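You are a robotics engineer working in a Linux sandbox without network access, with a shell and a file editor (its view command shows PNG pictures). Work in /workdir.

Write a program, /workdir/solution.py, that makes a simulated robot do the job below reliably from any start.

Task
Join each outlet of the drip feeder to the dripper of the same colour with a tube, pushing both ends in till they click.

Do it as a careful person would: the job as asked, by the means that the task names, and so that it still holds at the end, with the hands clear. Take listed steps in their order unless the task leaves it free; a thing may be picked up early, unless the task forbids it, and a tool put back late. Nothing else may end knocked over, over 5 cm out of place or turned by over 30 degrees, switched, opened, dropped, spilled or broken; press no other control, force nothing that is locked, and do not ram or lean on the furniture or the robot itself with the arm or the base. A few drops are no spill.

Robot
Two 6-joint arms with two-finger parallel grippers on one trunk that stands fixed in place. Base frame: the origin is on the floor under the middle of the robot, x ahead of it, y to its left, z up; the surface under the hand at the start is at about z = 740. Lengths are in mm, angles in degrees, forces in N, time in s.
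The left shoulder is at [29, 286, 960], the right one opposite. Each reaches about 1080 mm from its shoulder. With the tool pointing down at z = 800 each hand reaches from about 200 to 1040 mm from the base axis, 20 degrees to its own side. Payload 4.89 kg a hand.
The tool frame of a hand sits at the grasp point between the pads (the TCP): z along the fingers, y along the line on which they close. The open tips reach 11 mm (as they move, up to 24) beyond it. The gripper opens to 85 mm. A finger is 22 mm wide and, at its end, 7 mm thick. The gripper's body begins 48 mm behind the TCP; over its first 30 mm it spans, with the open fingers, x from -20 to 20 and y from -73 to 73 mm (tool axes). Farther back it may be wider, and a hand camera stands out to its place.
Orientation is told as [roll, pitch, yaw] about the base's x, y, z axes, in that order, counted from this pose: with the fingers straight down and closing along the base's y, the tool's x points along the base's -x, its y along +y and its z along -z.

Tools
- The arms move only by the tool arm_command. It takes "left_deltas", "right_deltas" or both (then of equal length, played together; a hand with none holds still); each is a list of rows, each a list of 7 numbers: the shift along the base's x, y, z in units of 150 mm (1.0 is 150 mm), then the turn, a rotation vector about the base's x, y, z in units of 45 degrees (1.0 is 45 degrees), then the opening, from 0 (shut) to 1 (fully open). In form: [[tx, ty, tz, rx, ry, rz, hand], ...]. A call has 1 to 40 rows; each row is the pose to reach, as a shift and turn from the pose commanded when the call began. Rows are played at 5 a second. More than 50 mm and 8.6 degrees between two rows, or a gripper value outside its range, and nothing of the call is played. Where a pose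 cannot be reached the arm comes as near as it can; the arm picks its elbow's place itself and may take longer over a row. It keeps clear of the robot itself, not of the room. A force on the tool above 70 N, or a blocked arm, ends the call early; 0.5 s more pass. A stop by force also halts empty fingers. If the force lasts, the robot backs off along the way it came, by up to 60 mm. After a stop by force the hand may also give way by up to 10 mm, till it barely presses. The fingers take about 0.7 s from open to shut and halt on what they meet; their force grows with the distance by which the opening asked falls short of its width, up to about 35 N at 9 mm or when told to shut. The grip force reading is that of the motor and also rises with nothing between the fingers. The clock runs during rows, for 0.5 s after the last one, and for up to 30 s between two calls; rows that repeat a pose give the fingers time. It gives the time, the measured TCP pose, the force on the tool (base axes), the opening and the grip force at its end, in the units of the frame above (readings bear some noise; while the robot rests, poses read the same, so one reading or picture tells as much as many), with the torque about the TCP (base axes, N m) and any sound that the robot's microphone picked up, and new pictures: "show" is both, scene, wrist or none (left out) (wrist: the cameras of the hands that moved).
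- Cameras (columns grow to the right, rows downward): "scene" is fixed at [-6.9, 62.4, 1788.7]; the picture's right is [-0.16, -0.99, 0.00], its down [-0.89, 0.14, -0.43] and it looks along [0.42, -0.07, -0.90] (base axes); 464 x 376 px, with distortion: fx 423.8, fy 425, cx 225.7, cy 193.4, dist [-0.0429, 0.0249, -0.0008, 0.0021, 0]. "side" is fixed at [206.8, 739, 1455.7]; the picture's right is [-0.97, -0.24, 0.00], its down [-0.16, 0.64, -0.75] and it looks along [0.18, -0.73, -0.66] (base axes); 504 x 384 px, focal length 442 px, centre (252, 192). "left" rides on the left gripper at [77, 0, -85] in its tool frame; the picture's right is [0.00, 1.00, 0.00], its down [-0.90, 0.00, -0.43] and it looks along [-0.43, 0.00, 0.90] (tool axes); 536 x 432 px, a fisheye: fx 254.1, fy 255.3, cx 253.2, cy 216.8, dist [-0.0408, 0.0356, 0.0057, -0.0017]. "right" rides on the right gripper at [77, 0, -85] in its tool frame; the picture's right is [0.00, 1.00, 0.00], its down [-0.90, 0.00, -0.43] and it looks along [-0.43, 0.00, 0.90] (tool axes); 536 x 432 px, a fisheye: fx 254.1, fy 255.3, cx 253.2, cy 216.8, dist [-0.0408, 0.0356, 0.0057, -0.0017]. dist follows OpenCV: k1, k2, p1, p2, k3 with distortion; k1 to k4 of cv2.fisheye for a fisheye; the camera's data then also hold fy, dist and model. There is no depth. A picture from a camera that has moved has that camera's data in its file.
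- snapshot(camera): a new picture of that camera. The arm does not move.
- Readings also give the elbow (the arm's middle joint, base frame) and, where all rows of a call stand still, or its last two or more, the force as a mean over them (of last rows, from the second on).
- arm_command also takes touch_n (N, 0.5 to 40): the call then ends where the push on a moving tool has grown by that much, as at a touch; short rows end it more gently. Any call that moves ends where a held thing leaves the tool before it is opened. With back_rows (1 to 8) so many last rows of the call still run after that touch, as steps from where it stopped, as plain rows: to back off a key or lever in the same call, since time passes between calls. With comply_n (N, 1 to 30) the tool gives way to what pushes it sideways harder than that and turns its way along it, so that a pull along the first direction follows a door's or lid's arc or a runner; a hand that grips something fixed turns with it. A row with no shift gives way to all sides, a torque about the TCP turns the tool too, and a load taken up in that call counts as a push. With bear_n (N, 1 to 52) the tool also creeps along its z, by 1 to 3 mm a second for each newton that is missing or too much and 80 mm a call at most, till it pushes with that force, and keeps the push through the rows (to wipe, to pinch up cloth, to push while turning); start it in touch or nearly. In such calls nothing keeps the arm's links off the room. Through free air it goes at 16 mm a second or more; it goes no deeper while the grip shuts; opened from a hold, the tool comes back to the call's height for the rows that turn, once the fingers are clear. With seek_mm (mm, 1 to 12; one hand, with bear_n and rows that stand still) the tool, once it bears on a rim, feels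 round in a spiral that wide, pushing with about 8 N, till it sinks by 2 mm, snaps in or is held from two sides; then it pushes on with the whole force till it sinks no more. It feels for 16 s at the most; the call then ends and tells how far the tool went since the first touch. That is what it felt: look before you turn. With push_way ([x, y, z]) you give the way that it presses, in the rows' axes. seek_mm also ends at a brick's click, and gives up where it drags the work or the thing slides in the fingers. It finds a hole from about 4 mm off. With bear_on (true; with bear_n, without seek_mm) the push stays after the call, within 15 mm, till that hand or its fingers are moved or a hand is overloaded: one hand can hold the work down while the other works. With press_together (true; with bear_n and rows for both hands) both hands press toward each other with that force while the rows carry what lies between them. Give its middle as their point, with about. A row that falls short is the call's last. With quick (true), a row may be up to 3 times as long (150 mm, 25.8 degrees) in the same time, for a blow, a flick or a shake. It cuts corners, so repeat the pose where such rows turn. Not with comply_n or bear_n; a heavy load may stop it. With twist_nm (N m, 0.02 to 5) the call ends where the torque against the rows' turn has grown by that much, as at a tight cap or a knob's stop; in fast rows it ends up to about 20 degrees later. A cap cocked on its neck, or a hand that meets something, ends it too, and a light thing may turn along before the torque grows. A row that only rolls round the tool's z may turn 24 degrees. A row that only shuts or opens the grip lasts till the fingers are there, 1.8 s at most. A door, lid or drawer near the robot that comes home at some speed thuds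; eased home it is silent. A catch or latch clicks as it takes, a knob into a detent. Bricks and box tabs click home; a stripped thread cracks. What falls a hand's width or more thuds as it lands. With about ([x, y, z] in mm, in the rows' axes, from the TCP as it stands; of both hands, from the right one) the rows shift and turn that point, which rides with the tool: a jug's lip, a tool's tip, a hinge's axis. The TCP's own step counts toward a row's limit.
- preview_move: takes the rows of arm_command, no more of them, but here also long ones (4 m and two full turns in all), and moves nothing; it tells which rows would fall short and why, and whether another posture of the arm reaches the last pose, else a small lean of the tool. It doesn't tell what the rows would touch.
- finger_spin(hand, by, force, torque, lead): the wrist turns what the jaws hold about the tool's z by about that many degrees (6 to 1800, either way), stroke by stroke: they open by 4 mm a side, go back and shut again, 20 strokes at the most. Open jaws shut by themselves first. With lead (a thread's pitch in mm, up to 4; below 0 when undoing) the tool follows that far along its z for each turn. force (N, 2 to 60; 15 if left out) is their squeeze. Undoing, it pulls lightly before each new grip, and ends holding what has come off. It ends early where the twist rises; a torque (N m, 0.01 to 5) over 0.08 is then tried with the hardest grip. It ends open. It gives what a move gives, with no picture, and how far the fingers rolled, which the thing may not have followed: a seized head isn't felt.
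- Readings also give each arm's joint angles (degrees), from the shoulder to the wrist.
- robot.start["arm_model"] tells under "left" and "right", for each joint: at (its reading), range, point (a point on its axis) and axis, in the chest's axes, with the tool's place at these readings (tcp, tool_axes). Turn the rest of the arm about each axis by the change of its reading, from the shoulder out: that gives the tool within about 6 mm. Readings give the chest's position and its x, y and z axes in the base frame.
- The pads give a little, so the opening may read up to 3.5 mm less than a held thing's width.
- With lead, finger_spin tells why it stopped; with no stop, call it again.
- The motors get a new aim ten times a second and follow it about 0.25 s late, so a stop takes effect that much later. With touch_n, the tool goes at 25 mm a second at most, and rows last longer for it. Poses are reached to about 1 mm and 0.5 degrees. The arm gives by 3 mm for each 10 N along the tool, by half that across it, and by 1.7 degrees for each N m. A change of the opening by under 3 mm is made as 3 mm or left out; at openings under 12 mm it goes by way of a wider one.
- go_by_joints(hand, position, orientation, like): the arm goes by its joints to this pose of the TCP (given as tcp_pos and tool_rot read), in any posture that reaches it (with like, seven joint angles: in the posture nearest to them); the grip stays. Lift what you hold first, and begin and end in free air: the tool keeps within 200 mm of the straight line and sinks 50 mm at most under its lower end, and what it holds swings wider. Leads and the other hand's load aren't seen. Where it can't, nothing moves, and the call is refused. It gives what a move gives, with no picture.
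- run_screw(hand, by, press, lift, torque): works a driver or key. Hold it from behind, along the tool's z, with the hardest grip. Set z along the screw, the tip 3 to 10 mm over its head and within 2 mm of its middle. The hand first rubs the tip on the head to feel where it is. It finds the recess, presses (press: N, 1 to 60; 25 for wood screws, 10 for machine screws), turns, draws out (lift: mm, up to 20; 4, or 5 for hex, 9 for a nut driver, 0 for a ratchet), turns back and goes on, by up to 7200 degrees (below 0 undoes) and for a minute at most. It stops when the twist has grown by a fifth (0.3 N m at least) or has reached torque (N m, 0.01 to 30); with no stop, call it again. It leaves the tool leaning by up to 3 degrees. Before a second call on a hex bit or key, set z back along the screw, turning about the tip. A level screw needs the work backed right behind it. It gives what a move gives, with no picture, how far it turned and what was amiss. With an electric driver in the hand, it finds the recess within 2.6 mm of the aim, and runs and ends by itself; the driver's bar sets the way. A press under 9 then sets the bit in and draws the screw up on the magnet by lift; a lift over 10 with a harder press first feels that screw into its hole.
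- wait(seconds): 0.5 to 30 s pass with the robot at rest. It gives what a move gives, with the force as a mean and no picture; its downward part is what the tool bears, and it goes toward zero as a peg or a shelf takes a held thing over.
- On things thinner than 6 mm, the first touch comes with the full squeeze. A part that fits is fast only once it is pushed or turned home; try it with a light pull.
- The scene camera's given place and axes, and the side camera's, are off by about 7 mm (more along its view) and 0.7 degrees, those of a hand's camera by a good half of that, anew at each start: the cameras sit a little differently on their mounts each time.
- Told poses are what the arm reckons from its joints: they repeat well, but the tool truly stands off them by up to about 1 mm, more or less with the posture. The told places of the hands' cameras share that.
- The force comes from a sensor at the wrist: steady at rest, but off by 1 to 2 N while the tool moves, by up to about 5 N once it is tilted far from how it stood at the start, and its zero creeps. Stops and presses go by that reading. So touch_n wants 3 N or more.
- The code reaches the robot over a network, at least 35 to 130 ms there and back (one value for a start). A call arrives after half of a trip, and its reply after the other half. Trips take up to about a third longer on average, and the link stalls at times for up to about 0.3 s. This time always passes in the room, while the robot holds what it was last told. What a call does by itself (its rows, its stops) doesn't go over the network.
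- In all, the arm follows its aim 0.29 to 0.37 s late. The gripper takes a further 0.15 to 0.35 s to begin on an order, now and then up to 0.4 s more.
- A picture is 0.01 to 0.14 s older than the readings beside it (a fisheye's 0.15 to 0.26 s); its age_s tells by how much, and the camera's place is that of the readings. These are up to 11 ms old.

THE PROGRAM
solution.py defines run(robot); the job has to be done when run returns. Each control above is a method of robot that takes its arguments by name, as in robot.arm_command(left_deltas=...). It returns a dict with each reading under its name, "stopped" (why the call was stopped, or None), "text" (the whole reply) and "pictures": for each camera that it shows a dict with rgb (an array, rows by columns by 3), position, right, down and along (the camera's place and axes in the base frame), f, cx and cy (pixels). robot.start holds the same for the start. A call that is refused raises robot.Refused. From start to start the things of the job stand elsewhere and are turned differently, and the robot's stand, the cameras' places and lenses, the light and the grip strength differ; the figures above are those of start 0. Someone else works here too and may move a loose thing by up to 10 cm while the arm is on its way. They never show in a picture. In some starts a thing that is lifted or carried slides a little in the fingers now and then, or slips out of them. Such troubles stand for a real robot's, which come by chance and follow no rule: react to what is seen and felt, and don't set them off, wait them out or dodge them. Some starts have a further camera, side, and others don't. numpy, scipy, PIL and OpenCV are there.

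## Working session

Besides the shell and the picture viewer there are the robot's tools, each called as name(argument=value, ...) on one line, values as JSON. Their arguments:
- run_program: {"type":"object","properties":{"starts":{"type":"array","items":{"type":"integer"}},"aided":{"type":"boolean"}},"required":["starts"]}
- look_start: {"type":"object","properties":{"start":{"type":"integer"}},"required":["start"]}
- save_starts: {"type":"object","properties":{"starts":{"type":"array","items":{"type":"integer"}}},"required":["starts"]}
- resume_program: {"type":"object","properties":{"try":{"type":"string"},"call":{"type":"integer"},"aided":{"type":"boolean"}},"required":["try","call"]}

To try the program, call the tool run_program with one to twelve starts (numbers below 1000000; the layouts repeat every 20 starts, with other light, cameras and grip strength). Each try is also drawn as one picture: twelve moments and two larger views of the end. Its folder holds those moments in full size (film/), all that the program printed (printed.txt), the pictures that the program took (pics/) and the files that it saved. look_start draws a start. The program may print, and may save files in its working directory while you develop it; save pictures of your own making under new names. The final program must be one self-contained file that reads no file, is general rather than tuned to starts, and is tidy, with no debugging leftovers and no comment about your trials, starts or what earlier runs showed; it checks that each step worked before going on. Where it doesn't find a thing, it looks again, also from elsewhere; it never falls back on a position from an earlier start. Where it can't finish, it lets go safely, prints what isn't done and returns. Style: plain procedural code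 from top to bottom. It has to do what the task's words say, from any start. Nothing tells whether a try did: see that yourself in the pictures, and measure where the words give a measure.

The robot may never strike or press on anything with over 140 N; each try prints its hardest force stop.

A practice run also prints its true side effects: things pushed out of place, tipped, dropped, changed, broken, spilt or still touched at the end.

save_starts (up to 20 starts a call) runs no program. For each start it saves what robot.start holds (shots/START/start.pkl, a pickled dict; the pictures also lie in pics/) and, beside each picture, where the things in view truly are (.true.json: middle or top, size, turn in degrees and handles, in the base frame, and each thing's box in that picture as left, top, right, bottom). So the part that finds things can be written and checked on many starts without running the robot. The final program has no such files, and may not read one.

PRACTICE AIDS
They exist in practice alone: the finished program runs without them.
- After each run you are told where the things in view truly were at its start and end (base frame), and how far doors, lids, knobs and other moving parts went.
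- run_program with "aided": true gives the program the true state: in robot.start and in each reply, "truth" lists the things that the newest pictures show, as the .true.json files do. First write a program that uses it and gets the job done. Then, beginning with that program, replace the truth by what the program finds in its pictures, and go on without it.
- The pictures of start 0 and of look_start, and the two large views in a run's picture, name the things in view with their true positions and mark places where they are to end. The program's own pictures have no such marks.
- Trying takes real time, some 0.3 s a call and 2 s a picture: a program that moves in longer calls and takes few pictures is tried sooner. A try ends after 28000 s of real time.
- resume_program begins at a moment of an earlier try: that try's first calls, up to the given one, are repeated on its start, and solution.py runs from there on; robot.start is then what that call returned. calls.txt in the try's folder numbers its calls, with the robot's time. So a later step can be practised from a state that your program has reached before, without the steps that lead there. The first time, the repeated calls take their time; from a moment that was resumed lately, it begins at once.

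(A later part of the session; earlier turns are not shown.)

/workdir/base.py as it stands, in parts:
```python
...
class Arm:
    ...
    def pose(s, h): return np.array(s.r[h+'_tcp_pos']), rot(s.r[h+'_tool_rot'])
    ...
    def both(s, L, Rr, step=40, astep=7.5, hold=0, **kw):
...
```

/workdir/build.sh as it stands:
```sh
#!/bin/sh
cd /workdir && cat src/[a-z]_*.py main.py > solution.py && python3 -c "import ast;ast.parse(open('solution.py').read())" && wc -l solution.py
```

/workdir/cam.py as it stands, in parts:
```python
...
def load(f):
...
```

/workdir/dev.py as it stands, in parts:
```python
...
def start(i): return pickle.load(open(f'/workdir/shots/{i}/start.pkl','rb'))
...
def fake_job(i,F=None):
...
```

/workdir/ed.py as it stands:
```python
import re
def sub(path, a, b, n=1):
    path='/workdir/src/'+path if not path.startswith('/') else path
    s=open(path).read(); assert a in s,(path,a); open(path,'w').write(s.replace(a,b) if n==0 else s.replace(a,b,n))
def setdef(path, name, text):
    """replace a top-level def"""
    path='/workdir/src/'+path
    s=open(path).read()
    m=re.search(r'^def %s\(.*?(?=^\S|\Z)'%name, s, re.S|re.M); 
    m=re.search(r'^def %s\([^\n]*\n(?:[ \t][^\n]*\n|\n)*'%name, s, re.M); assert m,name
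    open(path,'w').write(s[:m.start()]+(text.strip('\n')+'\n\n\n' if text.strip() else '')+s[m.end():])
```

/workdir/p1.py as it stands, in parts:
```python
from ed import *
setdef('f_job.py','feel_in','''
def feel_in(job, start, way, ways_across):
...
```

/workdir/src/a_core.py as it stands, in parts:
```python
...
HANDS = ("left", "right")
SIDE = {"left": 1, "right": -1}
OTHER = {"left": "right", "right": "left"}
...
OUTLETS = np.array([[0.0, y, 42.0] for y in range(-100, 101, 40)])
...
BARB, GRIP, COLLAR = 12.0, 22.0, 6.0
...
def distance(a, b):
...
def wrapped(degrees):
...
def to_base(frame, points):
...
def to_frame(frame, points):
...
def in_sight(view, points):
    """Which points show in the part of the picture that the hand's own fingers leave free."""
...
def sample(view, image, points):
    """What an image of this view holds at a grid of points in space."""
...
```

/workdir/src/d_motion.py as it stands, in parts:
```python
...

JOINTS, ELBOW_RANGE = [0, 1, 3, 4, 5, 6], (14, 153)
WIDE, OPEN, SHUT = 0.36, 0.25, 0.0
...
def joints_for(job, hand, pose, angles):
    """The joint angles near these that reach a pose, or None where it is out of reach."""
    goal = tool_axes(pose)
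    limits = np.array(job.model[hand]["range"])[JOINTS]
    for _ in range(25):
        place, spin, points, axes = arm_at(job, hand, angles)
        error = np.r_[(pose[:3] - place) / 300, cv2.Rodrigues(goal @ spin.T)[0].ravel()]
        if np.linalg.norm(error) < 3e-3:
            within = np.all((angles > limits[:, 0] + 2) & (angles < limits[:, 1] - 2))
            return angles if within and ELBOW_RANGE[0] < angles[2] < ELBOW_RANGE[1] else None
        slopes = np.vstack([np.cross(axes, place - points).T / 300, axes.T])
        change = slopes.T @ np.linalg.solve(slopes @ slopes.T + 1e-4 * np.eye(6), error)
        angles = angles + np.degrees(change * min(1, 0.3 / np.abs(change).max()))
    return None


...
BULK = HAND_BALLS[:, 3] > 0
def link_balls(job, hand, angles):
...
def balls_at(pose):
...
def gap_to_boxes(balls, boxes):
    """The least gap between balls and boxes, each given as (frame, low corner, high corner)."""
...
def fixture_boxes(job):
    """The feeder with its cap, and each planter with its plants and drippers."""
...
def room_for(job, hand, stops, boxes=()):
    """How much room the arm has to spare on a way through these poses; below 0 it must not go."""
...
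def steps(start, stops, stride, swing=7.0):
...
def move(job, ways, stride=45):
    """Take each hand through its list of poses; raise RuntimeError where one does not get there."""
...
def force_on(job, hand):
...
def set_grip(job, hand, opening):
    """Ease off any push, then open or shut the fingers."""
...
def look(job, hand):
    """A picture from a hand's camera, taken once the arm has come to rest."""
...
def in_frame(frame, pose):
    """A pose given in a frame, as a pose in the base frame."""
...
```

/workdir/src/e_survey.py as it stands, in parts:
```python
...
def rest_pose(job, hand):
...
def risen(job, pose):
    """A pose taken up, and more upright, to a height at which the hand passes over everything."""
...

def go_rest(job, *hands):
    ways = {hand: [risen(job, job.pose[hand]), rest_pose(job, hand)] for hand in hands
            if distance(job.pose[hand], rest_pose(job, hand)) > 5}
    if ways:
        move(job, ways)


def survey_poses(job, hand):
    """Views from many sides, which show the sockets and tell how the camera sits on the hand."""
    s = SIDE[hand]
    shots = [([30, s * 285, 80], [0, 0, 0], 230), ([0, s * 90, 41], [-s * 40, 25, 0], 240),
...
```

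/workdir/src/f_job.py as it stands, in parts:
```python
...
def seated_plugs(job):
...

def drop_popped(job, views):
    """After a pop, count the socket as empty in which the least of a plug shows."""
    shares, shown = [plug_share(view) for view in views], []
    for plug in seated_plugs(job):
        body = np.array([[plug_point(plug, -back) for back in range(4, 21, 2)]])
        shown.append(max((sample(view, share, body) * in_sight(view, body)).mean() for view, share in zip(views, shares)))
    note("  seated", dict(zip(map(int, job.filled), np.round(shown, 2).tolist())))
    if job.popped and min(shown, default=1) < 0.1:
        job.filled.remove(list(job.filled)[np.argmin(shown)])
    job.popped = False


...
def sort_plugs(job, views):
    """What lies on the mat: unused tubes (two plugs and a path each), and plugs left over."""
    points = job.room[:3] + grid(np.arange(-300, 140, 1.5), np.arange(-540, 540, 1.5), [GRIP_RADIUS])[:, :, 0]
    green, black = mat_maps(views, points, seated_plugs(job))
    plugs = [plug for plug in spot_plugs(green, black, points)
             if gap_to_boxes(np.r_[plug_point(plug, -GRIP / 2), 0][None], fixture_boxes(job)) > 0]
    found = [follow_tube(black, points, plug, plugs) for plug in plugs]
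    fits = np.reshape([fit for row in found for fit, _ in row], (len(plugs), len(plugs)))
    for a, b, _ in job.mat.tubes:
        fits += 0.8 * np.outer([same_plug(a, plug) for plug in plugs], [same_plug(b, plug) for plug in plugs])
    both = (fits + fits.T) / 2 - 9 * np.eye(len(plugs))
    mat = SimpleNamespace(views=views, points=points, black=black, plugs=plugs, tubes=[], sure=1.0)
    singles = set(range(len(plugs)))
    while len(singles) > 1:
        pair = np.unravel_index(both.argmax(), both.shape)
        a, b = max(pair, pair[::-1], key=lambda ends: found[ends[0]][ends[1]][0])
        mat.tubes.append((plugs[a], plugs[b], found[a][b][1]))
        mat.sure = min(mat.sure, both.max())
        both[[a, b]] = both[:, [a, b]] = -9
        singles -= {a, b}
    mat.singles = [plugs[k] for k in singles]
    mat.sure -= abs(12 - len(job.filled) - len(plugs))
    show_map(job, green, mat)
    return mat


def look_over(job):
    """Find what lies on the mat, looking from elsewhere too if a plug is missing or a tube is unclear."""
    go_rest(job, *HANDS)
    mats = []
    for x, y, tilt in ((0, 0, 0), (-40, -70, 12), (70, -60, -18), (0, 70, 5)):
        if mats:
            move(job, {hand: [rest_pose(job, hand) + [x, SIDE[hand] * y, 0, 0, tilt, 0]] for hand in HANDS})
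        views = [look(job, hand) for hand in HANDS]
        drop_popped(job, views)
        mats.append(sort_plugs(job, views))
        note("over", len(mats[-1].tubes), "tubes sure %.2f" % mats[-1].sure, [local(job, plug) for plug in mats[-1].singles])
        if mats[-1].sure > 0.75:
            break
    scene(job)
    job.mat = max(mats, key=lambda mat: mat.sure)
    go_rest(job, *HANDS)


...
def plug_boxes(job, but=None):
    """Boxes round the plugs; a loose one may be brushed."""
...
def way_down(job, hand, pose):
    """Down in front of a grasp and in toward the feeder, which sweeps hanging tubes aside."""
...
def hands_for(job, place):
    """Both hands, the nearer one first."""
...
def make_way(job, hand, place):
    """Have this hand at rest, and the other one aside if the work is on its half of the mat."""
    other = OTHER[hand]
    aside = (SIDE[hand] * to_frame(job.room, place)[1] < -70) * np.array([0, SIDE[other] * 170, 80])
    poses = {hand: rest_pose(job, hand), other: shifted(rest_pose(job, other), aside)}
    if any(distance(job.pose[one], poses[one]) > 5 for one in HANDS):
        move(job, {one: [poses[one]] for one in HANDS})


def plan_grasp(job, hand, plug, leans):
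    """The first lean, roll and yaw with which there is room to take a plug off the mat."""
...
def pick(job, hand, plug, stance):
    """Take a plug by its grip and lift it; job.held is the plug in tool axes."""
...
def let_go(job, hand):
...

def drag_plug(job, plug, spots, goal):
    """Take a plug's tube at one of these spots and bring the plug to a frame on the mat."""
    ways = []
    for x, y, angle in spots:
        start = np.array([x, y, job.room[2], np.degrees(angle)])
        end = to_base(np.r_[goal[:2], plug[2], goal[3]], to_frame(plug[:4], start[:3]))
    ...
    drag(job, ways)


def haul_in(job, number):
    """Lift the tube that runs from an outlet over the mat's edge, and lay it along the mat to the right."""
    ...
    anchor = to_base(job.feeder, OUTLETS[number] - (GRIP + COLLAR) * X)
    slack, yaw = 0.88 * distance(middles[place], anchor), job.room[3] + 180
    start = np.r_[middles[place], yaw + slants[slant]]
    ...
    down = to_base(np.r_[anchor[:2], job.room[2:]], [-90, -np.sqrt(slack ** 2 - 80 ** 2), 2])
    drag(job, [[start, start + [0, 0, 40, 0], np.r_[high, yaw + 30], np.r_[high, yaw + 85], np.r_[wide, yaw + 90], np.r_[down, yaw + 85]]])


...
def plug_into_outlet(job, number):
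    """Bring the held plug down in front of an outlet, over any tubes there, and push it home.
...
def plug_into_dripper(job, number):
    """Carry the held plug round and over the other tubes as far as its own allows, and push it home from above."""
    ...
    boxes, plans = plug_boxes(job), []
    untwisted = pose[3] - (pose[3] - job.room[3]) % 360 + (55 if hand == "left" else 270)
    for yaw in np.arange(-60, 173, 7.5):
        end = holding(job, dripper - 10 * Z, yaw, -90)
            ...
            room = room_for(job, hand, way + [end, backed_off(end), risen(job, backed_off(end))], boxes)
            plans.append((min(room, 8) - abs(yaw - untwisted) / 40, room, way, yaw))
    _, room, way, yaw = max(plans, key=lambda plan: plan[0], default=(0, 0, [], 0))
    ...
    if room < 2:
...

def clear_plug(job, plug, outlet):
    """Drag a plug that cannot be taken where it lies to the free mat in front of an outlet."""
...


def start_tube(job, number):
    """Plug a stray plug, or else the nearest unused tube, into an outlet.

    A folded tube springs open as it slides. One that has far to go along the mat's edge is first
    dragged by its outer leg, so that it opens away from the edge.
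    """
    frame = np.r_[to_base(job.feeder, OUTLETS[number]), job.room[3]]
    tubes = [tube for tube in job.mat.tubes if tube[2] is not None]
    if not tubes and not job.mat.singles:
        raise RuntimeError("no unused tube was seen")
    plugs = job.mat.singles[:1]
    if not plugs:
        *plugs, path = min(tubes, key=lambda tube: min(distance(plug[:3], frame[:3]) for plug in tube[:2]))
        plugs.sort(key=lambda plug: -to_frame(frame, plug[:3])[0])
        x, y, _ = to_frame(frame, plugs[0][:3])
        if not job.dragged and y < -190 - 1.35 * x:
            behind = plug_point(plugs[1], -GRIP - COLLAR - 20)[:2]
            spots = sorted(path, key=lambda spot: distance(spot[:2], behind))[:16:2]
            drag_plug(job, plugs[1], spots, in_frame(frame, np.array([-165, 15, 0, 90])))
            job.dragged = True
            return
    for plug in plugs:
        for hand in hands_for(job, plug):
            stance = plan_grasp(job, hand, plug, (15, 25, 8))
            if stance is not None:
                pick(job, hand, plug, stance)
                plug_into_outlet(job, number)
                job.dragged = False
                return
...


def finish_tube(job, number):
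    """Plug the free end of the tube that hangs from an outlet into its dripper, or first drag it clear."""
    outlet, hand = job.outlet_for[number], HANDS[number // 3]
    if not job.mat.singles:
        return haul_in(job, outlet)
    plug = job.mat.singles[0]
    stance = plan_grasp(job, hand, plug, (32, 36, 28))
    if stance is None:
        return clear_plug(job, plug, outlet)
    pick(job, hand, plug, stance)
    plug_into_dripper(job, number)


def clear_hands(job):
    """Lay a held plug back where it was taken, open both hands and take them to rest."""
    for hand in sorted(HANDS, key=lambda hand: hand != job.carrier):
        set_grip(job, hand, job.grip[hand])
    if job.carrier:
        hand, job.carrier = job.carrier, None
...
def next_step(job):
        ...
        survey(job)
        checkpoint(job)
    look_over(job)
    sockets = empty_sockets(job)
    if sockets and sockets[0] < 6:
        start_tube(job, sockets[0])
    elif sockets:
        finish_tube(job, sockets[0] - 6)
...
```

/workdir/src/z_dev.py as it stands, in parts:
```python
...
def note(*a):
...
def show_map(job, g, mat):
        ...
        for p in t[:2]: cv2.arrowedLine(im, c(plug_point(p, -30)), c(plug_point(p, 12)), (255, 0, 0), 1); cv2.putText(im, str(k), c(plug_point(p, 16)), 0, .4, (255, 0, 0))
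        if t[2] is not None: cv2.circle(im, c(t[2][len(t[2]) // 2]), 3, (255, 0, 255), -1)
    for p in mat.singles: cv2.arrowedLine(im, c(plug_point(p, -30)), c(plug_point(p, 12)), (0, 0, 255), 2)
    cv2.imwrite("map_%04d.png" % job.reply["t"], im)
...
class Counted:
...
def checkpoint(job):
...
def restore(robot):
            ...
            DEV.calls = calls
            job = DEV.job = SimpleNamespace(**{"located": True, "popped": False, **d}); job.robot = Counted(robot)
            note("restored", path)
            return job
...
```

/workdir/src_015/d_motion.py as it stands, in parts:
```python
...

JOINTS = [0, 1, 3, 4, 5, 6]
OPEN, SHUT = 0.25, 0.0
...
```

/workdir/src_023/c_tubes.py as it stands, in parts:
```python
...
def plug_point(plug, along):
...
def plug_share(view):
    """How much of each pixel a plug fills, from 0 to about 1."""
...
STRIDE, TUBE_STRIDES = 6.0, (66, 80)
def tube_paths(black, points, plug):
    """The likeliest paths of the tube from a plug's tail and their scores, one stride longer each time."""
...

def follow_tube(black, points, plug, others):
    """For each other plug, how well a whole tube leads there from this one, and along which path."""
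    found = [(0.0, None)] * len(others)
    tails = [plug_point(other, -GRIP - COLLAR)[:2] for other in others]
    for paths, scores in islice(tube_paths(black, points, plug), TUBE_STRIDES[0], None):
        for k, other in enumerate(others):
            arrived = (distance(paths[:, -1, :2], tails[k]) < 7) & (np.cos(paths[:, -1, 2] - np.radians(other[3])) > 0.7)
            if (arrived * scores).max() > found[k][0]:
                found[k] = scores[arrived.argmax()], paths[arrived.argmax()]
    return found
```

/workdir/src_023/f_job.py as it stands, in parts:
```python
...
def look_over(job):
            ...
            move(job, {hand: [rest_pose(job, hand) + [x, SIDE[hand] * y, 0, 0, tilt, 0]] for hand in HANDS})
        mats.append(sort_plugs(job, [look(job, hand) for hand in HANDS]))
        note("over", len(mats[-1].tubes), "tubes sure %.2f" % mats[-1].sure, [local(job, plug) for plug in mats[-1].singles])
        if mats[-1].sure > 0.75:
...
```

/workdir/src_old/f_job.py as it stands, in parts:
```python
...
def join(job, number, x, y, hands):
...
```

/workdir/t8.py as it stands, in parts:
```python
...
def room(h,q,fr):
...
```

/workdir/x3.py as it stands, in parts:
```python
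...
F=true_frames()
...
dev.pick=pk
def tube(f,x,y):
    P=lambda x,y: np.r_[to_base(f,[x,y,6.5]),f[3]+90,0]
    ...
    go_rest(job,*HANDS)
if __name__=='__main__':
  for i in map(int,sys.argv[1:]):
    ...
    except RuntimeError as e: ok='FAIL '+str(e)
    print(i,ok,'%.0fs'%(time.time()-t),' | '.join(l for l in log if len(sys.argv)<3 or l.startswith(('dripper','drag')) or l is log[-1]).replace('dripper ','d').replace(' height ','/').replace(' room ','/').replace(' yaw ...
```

```bash
cd /workdir && python - <<'EOF'
from ed import *
setdef('f_job.py','drag','''
def drag(job, frames, plug=None):
    """Take a tube or a plug from above at the first of these frames, and lay it down at the last."""
    middle = (frames[0] + frames[-1]) / 2
    for hand, yaw in product(hands_for(job, middle), sorted(wrapped(middle[3] + np.array([0, 180])), key=abs)):
        start, *stops = (np.r_[frame + [0, 0, 24, yaw - middle[3]], 0, 0] for frame in frames)
        make_way(job, hand, min(start, *stops, key=lambda pose: SIDE[hand] * pose[1])[:3])
        if room_for(job, hand, way_down(job, hand, start) + stops, plug_boxes(job, plug)) > -0.5:
            break
    else:
        raise RuntimeError("there was no room to drag a tube")
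    note("drag", hand, to_frame(job.room, start[:3]), to_frame(job.room, stops[-1][:3]), "yaw %.0f to %.0f" % (start[3], stops[-1][3]))
    job.grip[hand] = WIDE
    move(job, {hand: way_down(job, hand, start)[:-1]})
    move(job, {hand: [start]}, 9)
    set_grip(job, hand, SHUT)
    note("  grip", job.reply[hand + "_width"], force_on(job, hand))
    if job.reply[hand + "_width"] < 1.2:
        raise RuntimeError("the fingers missed a tube")
    move(job, {hand: stops}, 30)
    let_go(job, hand)
''')
setdef('f_job.py','drag_plug','''
def drag_plug(job, plug, stations):
    """Bring a plug through these frames, given in the feeder's; where there is no room to take it, by its tube."""
    path = next(islice(tube_paths(job.mat.black, job.mat.points, plug), 24, None))[0][0]
    boxes = fixture_boxes(job) + plug_boxes(job, plug)
    for x, y, angle in [(*plug_point(plug, -GRIP / 2)[:2], path[0, 2]), *path[3::2]]:
        spot = np.array([x, y, job.room[2], np.degrees(angle)])
        if to_frame(job.room, spot[:3])[0] > -225 and gap_to_boxes(balls_at(np.r_[spot + [0, 0, 24, 0], 0, 0]), boxes) > 7:
            break
    else:
        raise RuntimeError("there was no room to take a tube")
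    offset, yaw, frames = to_frame(plug[:4], spot[:3]) * [1, 1, 0], plug[3], [spot, spot + [0, 0, 25, 0]]
    for station in stations:
        station = in_frame(job.feeder, np.array(station, float))
        yaw += wrapped(station[3] - yaw)
        frames.append(np.r_[to_base(station, offset), spot[3] + yaw - plug[3]])
    drag(job, frames, plug)


def lay_out(job, plug, number, side):
    """Carry the free end of an outlet's tube round in front of the others, and lay it down pointing to one side."""
    x, y, _ = to_frame(job.feeder, plug[:3])
    first, last = (plug[3] - job.feeder[3]) % 360, 180 - 90 * side
    far = np.clip(OUTLETS[number][1] + 340 * side, -400, 400)
    drag_plug(job, plug, [(np.clip(x, -200, -180), y, 80, first), (-200, (y + far) / 2, 190, (first + last) / 2),
                          (-180, far - 40 * side, 150, last), (-105, far, 40, last), (-105, far, 2, last)])
''')
sub('f_job.py','''    drag(job, [[start, start + [0, 0, 40, 0], np.r_[high, yaw + 30], np.r_[high, yaw + 85], np.r_[wide, yaw + 90], np.r_[down, yaw + 85]]])''',
'''    drag(job, [start, start + [0, 0, 40, 0], np.r_[high, yaw + 60], np.r_[wide, yaw + 90], np.r_[down, yaw + 85]])''')
sub('f_job.py','slack, yaw = 0.88 *','slack, yaw = 0.93 *')
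setdef('f_job.py','clear_plug','')
setdef('f_job.py','start_tube','''
def start_tube(job, number):
    """Plug a stray plug, or else the nearest unused tube, into an outlet.

    A folded tube springs open as it slides. One that has far to go along the mat's edge is first
    dragged by its outer plug, so that it opens away from the edge.
    """
    outlet, plugs = OUTLETS[number], job.mat.singles[:1]
    if not plugs and not job.mat.tubes:
        raise RuntimeError("no unused tube was seen")
    if not plugs:
        tube = min(job.mat.tubes, key=lambda tube: min(distance(to_frame(job.feeder, plug[:3]), outlet) for plug in tube))
        plugs = sorted(tube, key=lambda plug: -to_frame(job.feeder, plug[:3])[0])
        x, y, _ = to_frame(job.feeder, plugs[0][:3]) - outlet
        if not job.dragged and y < -190 - 1.35 * x:
            drag_plug(job, plugs[1], [(-165, outlet[1] + 15, lift, 90) for lift in (25, 2)])
            job.dragged = True
            return
    for plug in plugs:
        for hand in hands_for(job, plug):
            stance = plan_grasp(job, hand, plug, (15, 25, 8))
            if stance is not None:
                pick(job, hand, plug, stance)
                plug_into_outlet(job, number)
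                job.dragged = False
                return
    drag_plug(job, plugs[0], [(-130, outlet[1] + 20, lift, 90) for lift in (60, 2)])
''')
setdef('f_job.py','finish_tube','''
def finish_tube(job, number):
    """Plug the free end of an outlet's tube into its dripper.

    It is first laid out anew if it cannot be taken, or if it points away from the dripper's side
    and the tube would twist into a loop.
    """
    outlet, hand = job.outlet_for[number], HANDS[number // 3]
    if not job.mat.singles:
        return haul_in(job, outlet)
    plug, stance = job.mat.singles[0], None
    if -45 < SIDE[hand] * wrapped(plug[3] - job.feeder[3]) < 150:
        stance = plan_grasp(job, hand, plug, (32, 36, 28))
    if stance is None:
        return lay_out(job, plug, outlet, SIDE[hand])
    pick(job, hand, plug, stance)
    plug_into_dripper(job, number)
''')
sub('f_job.py','''    untwisted = pose[3] - (pose[3] - job.room[3]) % 360 + (55 if hand == "left" else 270)
    for yaw in np.arange(-60, 173, 7.5):''','''    for yaw in np.arange(-60, 61, 7.5):''')
sub('f_job.py','abs(yaw - untwisted) / 40','abs(yaw - 55 * SIDE[hand]) / 40')
setdef('f_job.py','drop_popped','''
def recheck_sockets(job):
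    """After a pop, count a socket as empty again if no plug shows in it."""
    go_rest(job, *HANDS)
    move(job, {hand: [rest_pose(job, hand) + [-40, -SIDE[hand] * 70, 0, 0, 12, 0]] for hand in HANDS})
    views = [look(job, hand) for hand in HANDS]
    for socket, plug in zip(list(job.filled), seated_plugs(job)):
        body = np.array([[plug_point(plug, -back) for back in range(4, 21, 2)]])
        shown = [sample(view, plug_share(view), body).mean() for view in views if in_sight(view, body).all()]
        note("  seated", socket, np.array(shown) * 10)
        if max(shown, default=1) < 0.1:
            job.filled.remove(socket)
    job.popped = False
''')
sub('f_job.py','''        views = [look(job, hand) for hand in HANDS]
        drop_popped(job, views)
        mats.append(sort_plugs(job, views))
''','''        mats.append(sort_plugs(job, [look(job, hand) for hand in HANDS]))
''')
sub('f_job.py','''        checkpoint(job)
    look_over(job)
''','''        checkpoint(job)
    go_rest(job, *HANDS)
    if job.popped:
        recheck_sockets(job)
    look_over(job)
''')
sub('f_job.py','''    """After a pop, count a socket as empty again if no plug shows in it."""
    go_rest(job, *HANDS)
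''','''    """After a pop, count a socket as empty again if no plug shows in it."""
''')
# tubes no longer need their paths
sub('f_job.py','''    found = [follow_tube(black, points, plug, plugs) for plug in plugs]
    fits = np.reshape([fit for row in found for fit, _ in row], (len(plugs), len(plugs)))
    for a, b, _ in job.mat.tubes:''','''    fits = np.reshape([follow_tube(black, points, plug, plugs) for plug in plugs], (len(plugs), len(plugs)))
    for a, b in job.mat.tubes:''')
sub('f_job.py','''        pair = np.unravel_index(both.argmax(), both.shape)
        a, b = max(pair, pair[::-1], key=lambda ends: found[ends[0]][ends[1]][0])
        mat.tubes.append((plugs[a], plugs[b], found[a][b][1]))
''','''        a, b = np.unravel_index(both.argmax(), both.shape)
        mat.tubes.append((plugs[a], plugs[b]))
''')
sub('f_job.py','unused tubes (two plugs and a path each)','unused tubes, as pairs of plugs')
setdef('c_tubes.py','follow_tube','''
def follow_tube(black, points, plug, others):
    """For each other plug, how well a whole tube leads there from this one."""
    fits = np.zeros(len(others))
    tails = [plug_point(other, -GRIP - COLLAR)[:2] for other in others]
    for paths, scores in islice(tube_paths(black, points, plug), TUBE_STRIDES[0], None):
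        for k, other in enumerate(others):
            arrived = (distance(paths[:, -1, :2], tails[k]) < 7) & (np.cos(paths[:, -1, 2] - np.radians(other[3])) > 0.7)
            fits[k] = max(fits[k], (arrived * scores).max())
    return fits
''')
sub('z_dev.py','''        if t[2] is not None: cv2.circle(im, c(t[2][len(t[2]) // 2]), 3, (255, 0, 255), -1)
''','')
sub('z_dev.py','job.robot = Counted(robot)\n            note','job.robot = Counted(robot); job.mat.tubes = [t[:2] for t in job.mat.tubes]\n            note')
s=open('x3.py').read()
s=s[:s.index('def tube(f,x,y):')]+'''
def tp(black,points,plug):
    while True: yield np.array([[np.r_[plug_point(plug,-28-6*k)[:2],np.radians(plug[3]+180)] for k in range(25)]]),None
dev.tube_paths=tp
def walk(i):
    job=fake_job(i,F); f=F[i]; job.f=0; job.located=True; job.outlet_for=np.array([4,5,3,1,0,2]); job.tubegrip=False
    P=lambda x,y,yaw=90: np.r_[to_base(f,[x,y,6.5]),f[3]+yaw,0]
    tube=lambda x,y:(P(x+22,y),P(x-22,y))
    tubes=[tube(x,y) for x in (-80,-168) for y in (385,100,-186)]
    def setmat(singles=()):
        job.mat=SimpleNamespace(tubes=list(tubes),singles=list(singles),plugs=[p for t in tubes for p in t]+list(singles),black=None,points=None); go_rest(job,*HANDS)
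    second={2:(-101,81,76),0:(-198,168),4:(-148,-45),3:(-169,57,77),1:(-110,334,60),5:(-140,214,75)}
    for n,k in zip((2,0,4,3,1,5),(1,3,1,2,0,0)):
        o=job.outlet_for[n]; setmat()
        if n==3:
            start_tube(job,o); tubes[k]=(P(-104,-60,84),P(-165,-45)); setmat()
        start_tube(job,o); del tubes[k]
        setmat([P(*second[n])]); finish_tube(job,n)
        if n>2:
            setmat([P(-105,max(OUTLETS[o][1]-340,-400),-90)]); finish_tube(job,n)
        if 6+n not in job.filled: raise RuntimeError('not filled %d'%n)
    go_rest(job,*HANDS)
'''+s[s.index("if __name__"):]
open('x3.py','w').write(s)
EOF
./build.sh; python lint.py; OMP_NUM_THREADS=1 python x3.py 3 16 0 > a.txt & OMP_NUM_THREADS=1 python x3.py 2 13 10 > b.txt; wait; cat a.txt b.txt
```

```text
1384 solution.py
unused: ['run', 'time', 'traceback', 'truth_held']
unused local truth_near {'job'}
3 FAIL there was no room to drag a tube 17s d2 52.5/12/50 | d0 52.5/12/110 |   hold [0, 0, 0] [75, -42, 125] -15 15
16 FAIL there was no room to drag a tube 17s d2 52.5/12/50 | d0 52.5/12/110 |   hold [0, 0, 0] [75, -42, 125] -15 15
0 ok 29s d2 52.5/12/50 | d0 52.5/12/110 | drag right [-148, -56, 24] [-105, -389, 26] -89 to 91 | d4 -15.0/16/110 | drag right [-190, -197, 24] [-165, -56, 26] -89 to -89 | drag right [-171, 46, 24] [-105, -389, 26] -102 to 91 | d3 -30.0/13/110 | d1 30.0/14/110 | drag right [-143, 203, 24] [-105, -349, 26] -104 to 91 | d5 7.5/17/50
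2 ok 32s d2 52.5/12/50 | d0 52.5/12/110 | drag right [-148, -56, 24] [-105, -389, 26] -92 to 88 | d4 -22.5/15/110 | drag right [-190, -197, 24] [-165, -56, 26] 88 to 88 | drag right [-171, 46, 24] [-105, -389, 26] -105 to 88 | d3 -37.5/8/110 | d1 30.0/11/110 | drag right [-143, 203, 24] [-105, -349, 26] -107 to 88 | d5 0.0/18/50
13 ok 27s d2 52.5/12/50 | d0 52.5/12/110 | drag right [-148, -56, 24] [-105, -389, 26] -87 to 93 | d4 -30.0/14/110 | drag right [-190, -197, 24] [-165, -56, 26] -87 to -87 | drag right [-171, 46, 24] [-105, -389, 26] -100 to 93 | d3 -30.0/10/110 | d1 37.5/9/110 | drag right [-143, 203, 24] [-105, -349, 26] -102 to 93 | d5 -7.5/16/50
10 ok 28s d2 52.5/12/50 | d0 52.5/12/110 | drag right [-148, -56, 24] [-105, -389, 26] -86 to 94 | d4 -22.5/14/110 | drag left [-190, -197, 24] [-165, -56, 26] -86 to -86 | drag right [-171, 46, 24] [-105, -389, 26] -99 to 94 | d3 -30.0/10/110 | d1 37.5/10/110 | drag right [-143, 203, 24] [-105, -349, 26] -101 to 94 | d5 -7.5/8/50
```

```bash
cd /workdir && cat > x4.py <<'EOF'
from x3 import *
import x3
real=dev.room_for
def detail(job,hand,stops,boxes=()):
    r0=real(job,hand,stops,boxes)
    if r0>0 or sys._getframe(1).f_code.co_name!=sys.argv[2]: return r0
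    angles, other = job.joints[hand], OTHER[hand]
    others = np.vstack([link_balls(job, other, job.joints[other]), balls_at(job.pose[other])[BULK]])
    fixtures = fixture_boxes(job)+list(boxes)
    bounds = [(job.room, [-330, -2000, -500], [2000, 2000, 0]), (np.zeros(4), [-2000, -2000, 0], [2000, job.wall, 2000])]
    for pose in steps(job.pose[hand], stops, 60, 12):
        a = joints_for(job, hand, pose, angles); L=np.r_[to_frame(job.room,pose[:3]),pose[3:]].round()
        if a is None: print(hand,'unreach',L,angles.round()); return r0
        angles=a
        tool, links = balls_at(pose), link_balls(job, hand, angles)
        bulk = np.vstack([links, tool[BULK]])
        between = distance(bulk[:, None, :3], others[:, :3]) - bulk[:, 3:] - others[:, 3]
        r=np.array([gap_to_boxes(tool, fixtures), gap_to_boxes(bulk, bounds),gap_to_boxes(links, fixtures) - 10, between.min() - 20])
        if r.min()<0: print(hand,L,r.round(),angles.round()); return r0
    return r0
dev.room_for=detail
np.set_printoptions(suppress=True)
try: walk(int(sys.argv[1]))
except RuntimeError as e: print(e)
EOF
OMP_NUM_THREADS=1 python x4.py 3 drag
```

```text
right unreach [-155. -362.  137.   90.    0.    0.] [ -40.  -54.  151.   96.   90. -130.]
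right unreach [-189. -223.  214.  180.    0.    0.] [   6.  -40.  144.  104.   90. -162.]
left [-181. -333.  179.   78.    0.    0.] [183. 190. 262.  -5.] [ 67.  53.  44.  97.  90. 146.]
left unreach [-183. -118.  145.  123.    0.    0.] [ 59.  24. 101. 125.  90. 171.]
there was no room to drag a tube
```

```bash
cd /workdir && python - <<'EOF'
from ed import *
sub('f_job.py','(-180, far - 40 * side, 150, last)','(-155, far - 35 * side, 160, last)')
sub('f_job.py','np.array([0, SIDE[other] * 170, 80])','np.array([40, SIDE[other] * 170, 110])')
EOF
./build.sh; OMP_NUM_THREADS=1 python x3.py 3 16 17 8 14 4 9 19 12 1 > a.txt & OMP_NUM_THREADS=1 python x3.py 0 2 13 10 5 6 7 11 15 18 > b.txt; wait; cat a.txt b.txt | sed -E 's/ \[[^]]*\]//g; s/drag //g'
```

```text
1384 solution.py
3 FAIL there was no room to a tube 14s d2 52.5/12/50 | d0 52.5/12/110 |   hold -15 15
16 FAIL there was no room to a tube 13s d2 52.5/12/50 | d0 52.5/12/110 |   hold -15 15
17 FAIL there was no room to a tube 12s d2 52.5/12/50 | d0 52.5/12/110 |   hold -15 15
8 FAIL there was no room to a tube 12s d2 52.5/12/50 | d0 52.5/12/110 |   hold -15 15
14 ok 44s d2 52.5/12/50 | d0 52.5/12/110 | right -89 to 91 | d4 -15.0/13/110 | left -89 to -89 | right -102 to 91 | d3 -30.0/12/110 | d1 30.0/14/110 | right -104 to 91 | d5 0.0/16/50
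4 ok 32s d2 52.5/12/50 | d0 52.5/12/110 | right -87 to 93 | d4 -30.0/13/110 | left -87 to -87 | right -100 to 93 | d3 -30.0/11/110 | d1 37.5/9/110 | right -102 to 93 | d5 -7.5/16/50
9 FAIL there was no room to a tube 11s d2 52.5/12/50 | d0 52.5/12/110 |   hold -15 15
19 ok 32s d2 52.5/12/50 | d0 52.5/12/110 | right -88 to 92 | d4 -22.5/14/110 | left -88 to -88 | right -101 to 92 | d3 -30.0/12/110 | d1 37.5/8/110 | right -103 to 92 | d5 0.0/18/50
12 ok 33s d2 52.5/12/50 | d0 52.5/12/110 | right -92 to 88 | d4 -22.5/8/110 | left 88 to 88 | right -105 to 88 | d3 -37.5/8/110 | d1 30.0/12/110 | right -107 to 88 | d5 0.0/17/50
1 ok 26s d2 52.5/12/50 | d0 52.5/12/110 | right -94 to 86 | d4 -22.5/14/110 | right 86 to 86 | right -107 to 86 | d3 -37.5/10/110 | d1 30.0/10/110 | right -109 to 86 | d5 0.0/17/50
0 ok 29s d2 52.5/12/50 | d0 52.5/12/110 | right -89 to 91 | d4 -15.0/16/110 | right -89 to -89 | right -102 to 91 | d3 -30.0/13/110 | d1 30.0/14/110 | right -104 to 91 | d5 7.5/17/50
2 ok 29s d2 52.5/12/50 | d0 52.5/12/110 | right -92 to 88 | d4 -22.5/15/110 | right 88 to 88 | right -105 to 88 | d3 -37.5/8/110 | d1 30.0/11/110 | right -107 to 88 | d5 0.0/18/50
13 ok 31s d2 52.5/12/50 | d0 52.5/12/110 | right -87 to 93 | d4 -30.0/14/110 | right -87 to -87 | right -100 to 93 | d3 -30.0/10/110 | d1 37.5/9/110 | right -102 to 93 | d5 -7.5/16/50
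10 ok 37s d2 52.5/12/50 | d0 52.5/12/110 | right -86 to 94 | d4 -22.5/14/110 | left -86 to -86 | right -99 to 94 | d3 -30.0/10/110 | d1 37.5/10/110 | right -101 to 94 | d5 -7.5/8/50
5 ok 26s d2 52.5/12/50 | d0 52.5/12/110 | right -86 to 94 | d4 -15.0/15/110 | right -86 to -86 | right -99 to 94 | d3 -30.0/10/110 | d1 37.5/10/110 | right -101 to 94 | d5 0.0/17/50
6 ok 27s d2 52.5/11/50 | d0 52.5/11/110 | right -96 to 84 | d4 -22.5/15/110 | right 84 to 84 | right -109 to 84 | d3 -37.5/12/110 | d1 30.0/9/110 | right -111 to 84 | d5 -7.5/16/50
7 ok 25s d2 52.5/12/50 | d0 52.5/12/110 | right -92 to 88 | d4 -22.5/15/110 | right 88 to 88 | right -105 to 88 | d3 -37.5/8/110 | d1 30.0/12/110 | right -107 to 88 | d5 -7.5/10/50
11 ok 27s d2 52.5/12/50 | d0 52.5/12/110 | right -94 to 86 | d4 -22.5/12/110 | right 86 to 86 | right -107 to 86 | d3 -37.5/10/110 | d1 30.0/10/110 | right -109 to 86 | d5 0.0/17/50
15 ok 25s d2 52.5/12/50 | d0 52.5/12/110 | right -90 to 90 | d4 -30.0/14/110 | left 90 to 90 | right -103 to 90 | d3 -30.0/14/110 | d1 30.0/13/110 | right -105 to 90 | d5 -7.5/17/50
18 ok 24s d2 52.5/12/50 | d0 52.5/12/110 | right -90 to 90 | d4 -22.5/15/110 | right 90 to 90 | right -103 to 90 | d3 -30.0/14/110 | d1 30.0/14/110 | right -105 to 90 | d5 0.0/18/50
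```

```bash
cd /workdir && for i in 3 9 17; do OMP_NUM_THREADS=1 python x4.py $i drag; done
```

```text
right unreach [-122. -377.  104.   90.    0.    0.] [ -36.  -37.  152.  115.   90. -125.]
right unreach [-189. -223.  214.  180.    0.    0.] [   6.  -40.  144.  104.   90. -162.]
left [-155. -354.  184.   90.    0.    0.] [175. 167. 257.  -8.] [ 66.  59.  32.  91.  90. 156.]
left unreach [-183. -118.  145.  123.    0.    0.] [ 59.  24. 101. 125.  90. 171.]
there was no room to drag a tube
right unreach [-105. -389.   26.   88.    0.    0.] [ -29.   -6.  153.  147.   90. -117.]
right unreach [-185. -239.  210.  189.    0.    0.] [   5.  -34.  140.  106.   90. -173.]
left [-155. -354.  184.   88.    0.    0.] [175. 133. 257.  -6.] [ 64.  56.  37.  93.  90. 152.]
left unreach [-183. -118.  145.  122.    0.    0.] [ 55.  24. 101. 125.  90. 165.]
there was no room to drag a tube
right unreach [-105. -389.   64.   91.    0.    0.] [ -35.  -21.  153.  132.   90. -126.]
right unreach [-149. -126.  228. -164.    0.    0.] [ 17. -24. 133. 109.  90. 169.]
left [-155. -354.  184.   91.    0.    0.] [175. 110. 257. -10.] [ 65.  63.  24.  87.  90. 156.]
left unreach [-183.  -18.  219. -234.    0.    0.] [  52.   10.  106.  115.   90. -170.]
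there was no room to drag a tube
```

```bash
cd /workdir && python - <<'EOF'
import pickle,numpy as np
np.set_printoptions(suppress=True,precision=1,linewidth=200)
o=pickle.load(open('runs/026_start3/previews.pkl','rb'))
print(repr(o[0][3]['every row is in reach']))
A=np.array([np.r_[x[2][2:5],'short' in x[3]['text']] for x in o]); A=A[A[:,0]>151]
for lo,hi in ((0,72),(72,80),(80,86),(86,100),(100,200)):
    s=A[(A[:,2]>=lo)&(A[:,2]<hi)]; s=s[s[:,0].argsort()]
    print(lo,hi,' '.join(('%.0f/%.0f'%(a[0],a[1]))+('X' if a[3] else '') for a in s if a[0]<160.5))
EOF
```

```text
''
0 72 155/128 157/119X 157/101X 157/171 159/145X 159/174 159/111X
72 80 151/140 152/123 152/131 152/144 153/94X 154/123 156/181 157/116 157/182 157/113 157/158 157/76X 159/93X 159/110X 160/123X 160/132X
80 86 151/145 152/124 153/134 154/166 154/130 156/101X 158/120 158/122
86 100 151/127 152/125 152/120 152/150 152/124 152/120 152/145 153/139 153/131 153/144 154/124 154/141 154/151 154/106 155/152 155/127 155/133 155/175 155/224 155/138 156/121 156/111 156/141 156/140 157/140 157/187 157/144 157/149 158/127 158/196 159/134 159/146 159/121 160/116X 160/170 160/192X 160/150X 160/155X 160/148X
100 200 151/137 151/187 151/182 151/161 151/208 151/154 151/207 152/160 152/167 152/151 152/147 152/185 152/127 152/177 152/209 152/213 153/224 153/183 153/153 153/139 153/170 153/166 153/153 153/175 153/144 153/200 154/199 154/206 154/229 154/209 154/194 154/167 154/235 154/160 155/187 155/167 155/153 155/189 155/145 155/150 155/202 155/133 155/197 156/183 156/140 156/246 156/152 156/174 156/205 156/242 156/177 157/195 157/207 157/231 157/193 157/229 157/180 157/147 157/164 157/176 157/206 158/177 158/156 158/162 158/154 158/197 158/162 158/213 158/189 159/172 159/146 159/173 159/188 159/164 160/173 160/201 160/189X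 160/109X
```

```bash
cd /workdir && python - <<'EOF'
from ed import *
sub('d_motion.py','JOINTS, ELBOW_RANGE = [0, 1, 3, 4, 5, 6], (14, 153)','JOINTS = [0, 1, 3, 4, 5, 6]')
sub('d_motion.py','''            return angles if within and ELBOW_RANGE[0] < angles[2] < ELBOW_RANGE[1] else None''','''            folded = 158 - 0.4 * max(0, 88 - angles[4])  # past this the wrist meets the upper arm
            return angles if within and 14 < angles[2] < folded else None''')
sub('f_job.py','np.array([40, SIDE[other] * 170, 110])','np.array([70, SIDE[other] * 170, 130])')
EOF
./build.sh; OMP_NUM_THREADS=1 python x3.py 3 16 17 8 14 > a.txt & OMP_NUM_THREADS=1 python x3.py 9 2 13 10 6 > b.txt; wait; cat a.txt b.txt | sed -E 's/ \[[^]]*\]//g; s/drag //g'
```

```text
1385 solution.py
3 FAIL unreachable left 13s d2 52.5/12/50 | d0 52.5/12/110 | left -90 to 90 |   grip 12.9
16 ok 46s d2 52.5/12/50 | d0 52.5/12/110 | right -90 to 90 | d4 -30.0/11/110 | left -90 to -90 | right -103 to 90 | d3 -30.0/12/110 | d1 30.0/14/110 | right -105 to 90 | d5 -7.5/15/50
17 ok 43s d2 52.5/12/50 | d0 52.5/12/110 | right -89 to 91 | d4 -15.0/14/110 | left -89 to -89 | right -102 to 91 | d3 -30.0/12/110 | d1 30.0/14/110 | right -104 to 91 | d5 0.0/17/50
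8 ok 31s d2 52.5/12/50 | d0 52.5/12/110 | left -93 to 87 | d4 -15.0/16/110 | right 87 to 87 | left -106 to 87 | d3 -37.5/10/110 | d1 30.0/10/110 | right -108 to 87 | d5 0.0/17/50
14 ok 23s d2 52.5/12/50 | d0 52.5/12/110 | right -89 to 91 | d4 -15.0/15/110 | left -89 to -89 | right -102 to 91 | d3 -30.0/13/110 | d1 30.0/14/110 | right -104 to 91 | d5 0.0/17/50
9 ok 26s d2 52.5/12/50 | d0 52.5/12/110 | right -92 to 88 | d4 -22.5/15/110 | right 88 to 88 | right -105 to 88 | d3 -37.5/8/110 | d1 30.0/12/110 | right -107 to 88 | d5 0.0/18/50
2 ok 23s d2 52.5/12/50 | d0 52.5/12/110 | right -92 to 88 | d4 -22.5/15/110 | right 88 to 88 | right -105 to 88 | d3 -37.5/8/110 | d1 30.0/11/110 | right -107 to 88 | d5 0.0/18/50
13 ok 27s d2 52.5/12/50 | d0 52.5/12/110 | right -87 to 93 | d4 -30.0/14/110 | right -87 to -87 | right -100 to 93 | d3 -30.0/10/110 | d1 37.5/9/110 | right -102 to 93 | d5 -7.5/16/50
10 ok 30s d2 52.5/12/50 | d0 52.5/12/110 | right -86 to 94 | d4 -22.5/14/110 | left -86 to -86 | right -99 to 94 | d3 -30.0/10/110 | d1 37.5/10/110 | right -101 to 94 | d5 -7.5/8/50
6 ok 27s d2 52.5/11/50 | d0 52.5/11/110 | right -96 to 84 | d4 -22.5/15/110 | right 84 to 84 | right -109 to 84 | d3 -37.5/12/110 | d1 30.0/8/110 | right -111 to 84 | d5 -7.5/16/50
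```

```bash
cd /workdir && python - <<'EOF'
from ed import *
sub('f_job.py','180 - 90 * side','180 - 80 * side')
sub('f_job.py','(-155, far - 35 * side, 160, last), (-105, far, 40, last), (-105, far, 2, last)','(-155, far - 35 * side, 170, last), (-92, far, 60, last), (-92, far, 2, last)')
sub('f_job.py','way_down(job, hand, start) + stops, plug_boxes','way_down(job, hand, start) + stops + [risen(job, stops[-1])], plug_boxes')
setdef('e_survey.py','go_rest','''
def go_rest(job, *hands):
    """Take hands to rest; one that has reached over to the other's half goes first."""
    for over in (True, False):
        ways = {hand: [risen(job, job.pose[hand]), rest_pose(job, hand)] for hand in hands
                if distance(job.pose[hand], rest_pose(job, hand)) > 5
                and over == (SIDE[hand] * to_frame(job.room, job.pose[hand][:3])[1] < -130)}
        if ways:
            move(job, ways)
''')
sub('/workdir/x3.py','P(-105,max(OUTLETS[o][1]-340,-400),-90)','P(-92,max(OUTLETS[o][1]-340,-400),-100)')
sub('/workdir/x3.py',"l.startswith(('dripper','drag'))","l.startswith(('dripper','drag')) or ' right 3' in l or ' right 28' in l")
EOF
./build.sh; OMP_NUM_THREADS=1 python x3.py 3 16 17 8 14 > a.txt & OMP_NUM_THREADS=1 python x3.py 9 2 13 10 6 > b.txt; wait; cat a.txt b.txt | sed -E 's/ \[[^]]*\]//g; s/drag //g'
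```

```text
1388 solution.py
3 ok 31s d2 52.5/12/50 | d0 52.5/12/110 | right -90 to 80 | pick right 32.0 -5.0 -100.0 | d4 -37.5/12/110 | left 90 to 90 | right -103 to 80 | pick right 32.0 -5.0 -100.0 | d3 -30.0/13/110 | d1 30.0/13/110 | right -105 to 80 | pick right 32.0 0.0 -100.0 | d5 -15.0/16/50
16 ok 29s d2 52.5/12/50 | d0 52.5/12/110 | right -90 to 80 | pick right 32.0 -5.0 -100.0 | d4 -30.0/13/110 | left -90 to -90 | right -103 to 80 | pick right 32.0 -5.0 -100.0 | d3 -30.0/13/110 | d1 30.0/14/110 | right -105 to 80 | pick right 32.0 0.0 -100.0 | d5 -7.5/17/50
17 ok 25s d2 52.5/12/50 | d0 52.5/12/110 | right -89 to 81 | pick right 32.0 0.0 -99.0 | d4 -22.5/9/110 | left -89 to -89 | right -102 to 81 | pick right 32.0 0.0 -99.0 | d3 -30.0/13/110 | d1 30.0/14/110 | right -104 to 81 | pick right 32.0 0.0 -99.0 | d5 0.0/18/50
8 ok 28s d2 52.5/12/50 | d0 52.5/12/110 | right -93 to 77 | pick right 32.0 0.0 -103.0 | d4 -15.0/16/110 | right 87 to 87 | right -106 to 77 | pick right 32.0 0.0 -103.0 | d3 -37.5/10/110 | d1 30.0/10/110 | right -108 to 77 | pick right 32.0 0.0 -103.0 | d5 0.0/17/50
14 ok 22s d2 52.5/12/50 | d0 52.5/12/110 | right -89 to 81 | pick right 32.0 0.0 -99.0 | d4 -15.0/16/110 | left -89 to -89 | right -102 to 81 | pick right 32.0 0.0 -99.0 | d3 -30.0/13/110 | d1 30.0/14/110 | right -104 to 81 | pick right 32.0 0.0 -99.0 | d5 0.0/17/50
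9 ok 25s d2 52.5/12/50 | d0 52.5/12/110 | right -92 to 78 | pick right 32.0 0.0 -102.0 | d4 -22.5/15/110 | right 88 to 88 | right -105 to 78 | pick right 32.0 0.0 -102.0 | d3 -37.5/8/110 | d1 30.0/12/110 | right -107 to 78 | pick right 32.0 0.0 -102.0 | d5 0.0/18/50
2 ok 24s d2 52.5/12/50 | d0 52.5/12/110 | right -92 to 78 | pick right 32.0 0.0 -102.0 | d4 -22.5/15/110 | right 88 to 88 | right -105 to 78 | pick right 32.0 0.0 -102.0 | d3 -37.5/8/110 | d1 30.0/11/110 | right -107 to 78 | pick right 32.0 0.0 -102.0 | d5 0.0/18/50
13 ok 23s d2 52.5/12/50 | d0 52.5/12/110 | right -87 to 83 | pick right 32.0 0.0 -97.0 | d4 -30.0/14/110 | right -87 to -87 | right -100 to 83 | pick right 32.0 0.0 -97.0 | d3 -30.0/10/110 | d1 37.5/9/110 | right -102 to 83 | pick right 32.0 0.0 -97.0 | d5 -7.5/16/50
10 ok 24s d2 52.5/12/50 | d0 52.5/12/110 | right -86 to 84 | pick right 32.0 0.0 -96.0 | d4 -22.5/14/110 | left -86 to -86 | right -99 to 84 | pick right 32.0 0.0 -96.0 | d3 -30.0/10/110 | d1 37.5/10/110 | right -101 to 84 | pick right 32.0 0.0 -96.0 | d5 -7.5/8/50
6 ok 31s d2 52.5/11/50 | d0 52.5/11/110 | right -96 to 74 | pick right 32.0 0.0 -106.0 | d4 -22.5/15/110 | right 84 to 84 | right -109 to 74 | pick right 32.0 0.0 -106.0 | d3 -37.5/12/110 | d1 30.0/8/110 | right -111 to 74 | pick right 32.0 0.0 -106.0 | d5 -7.5/16/50
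```

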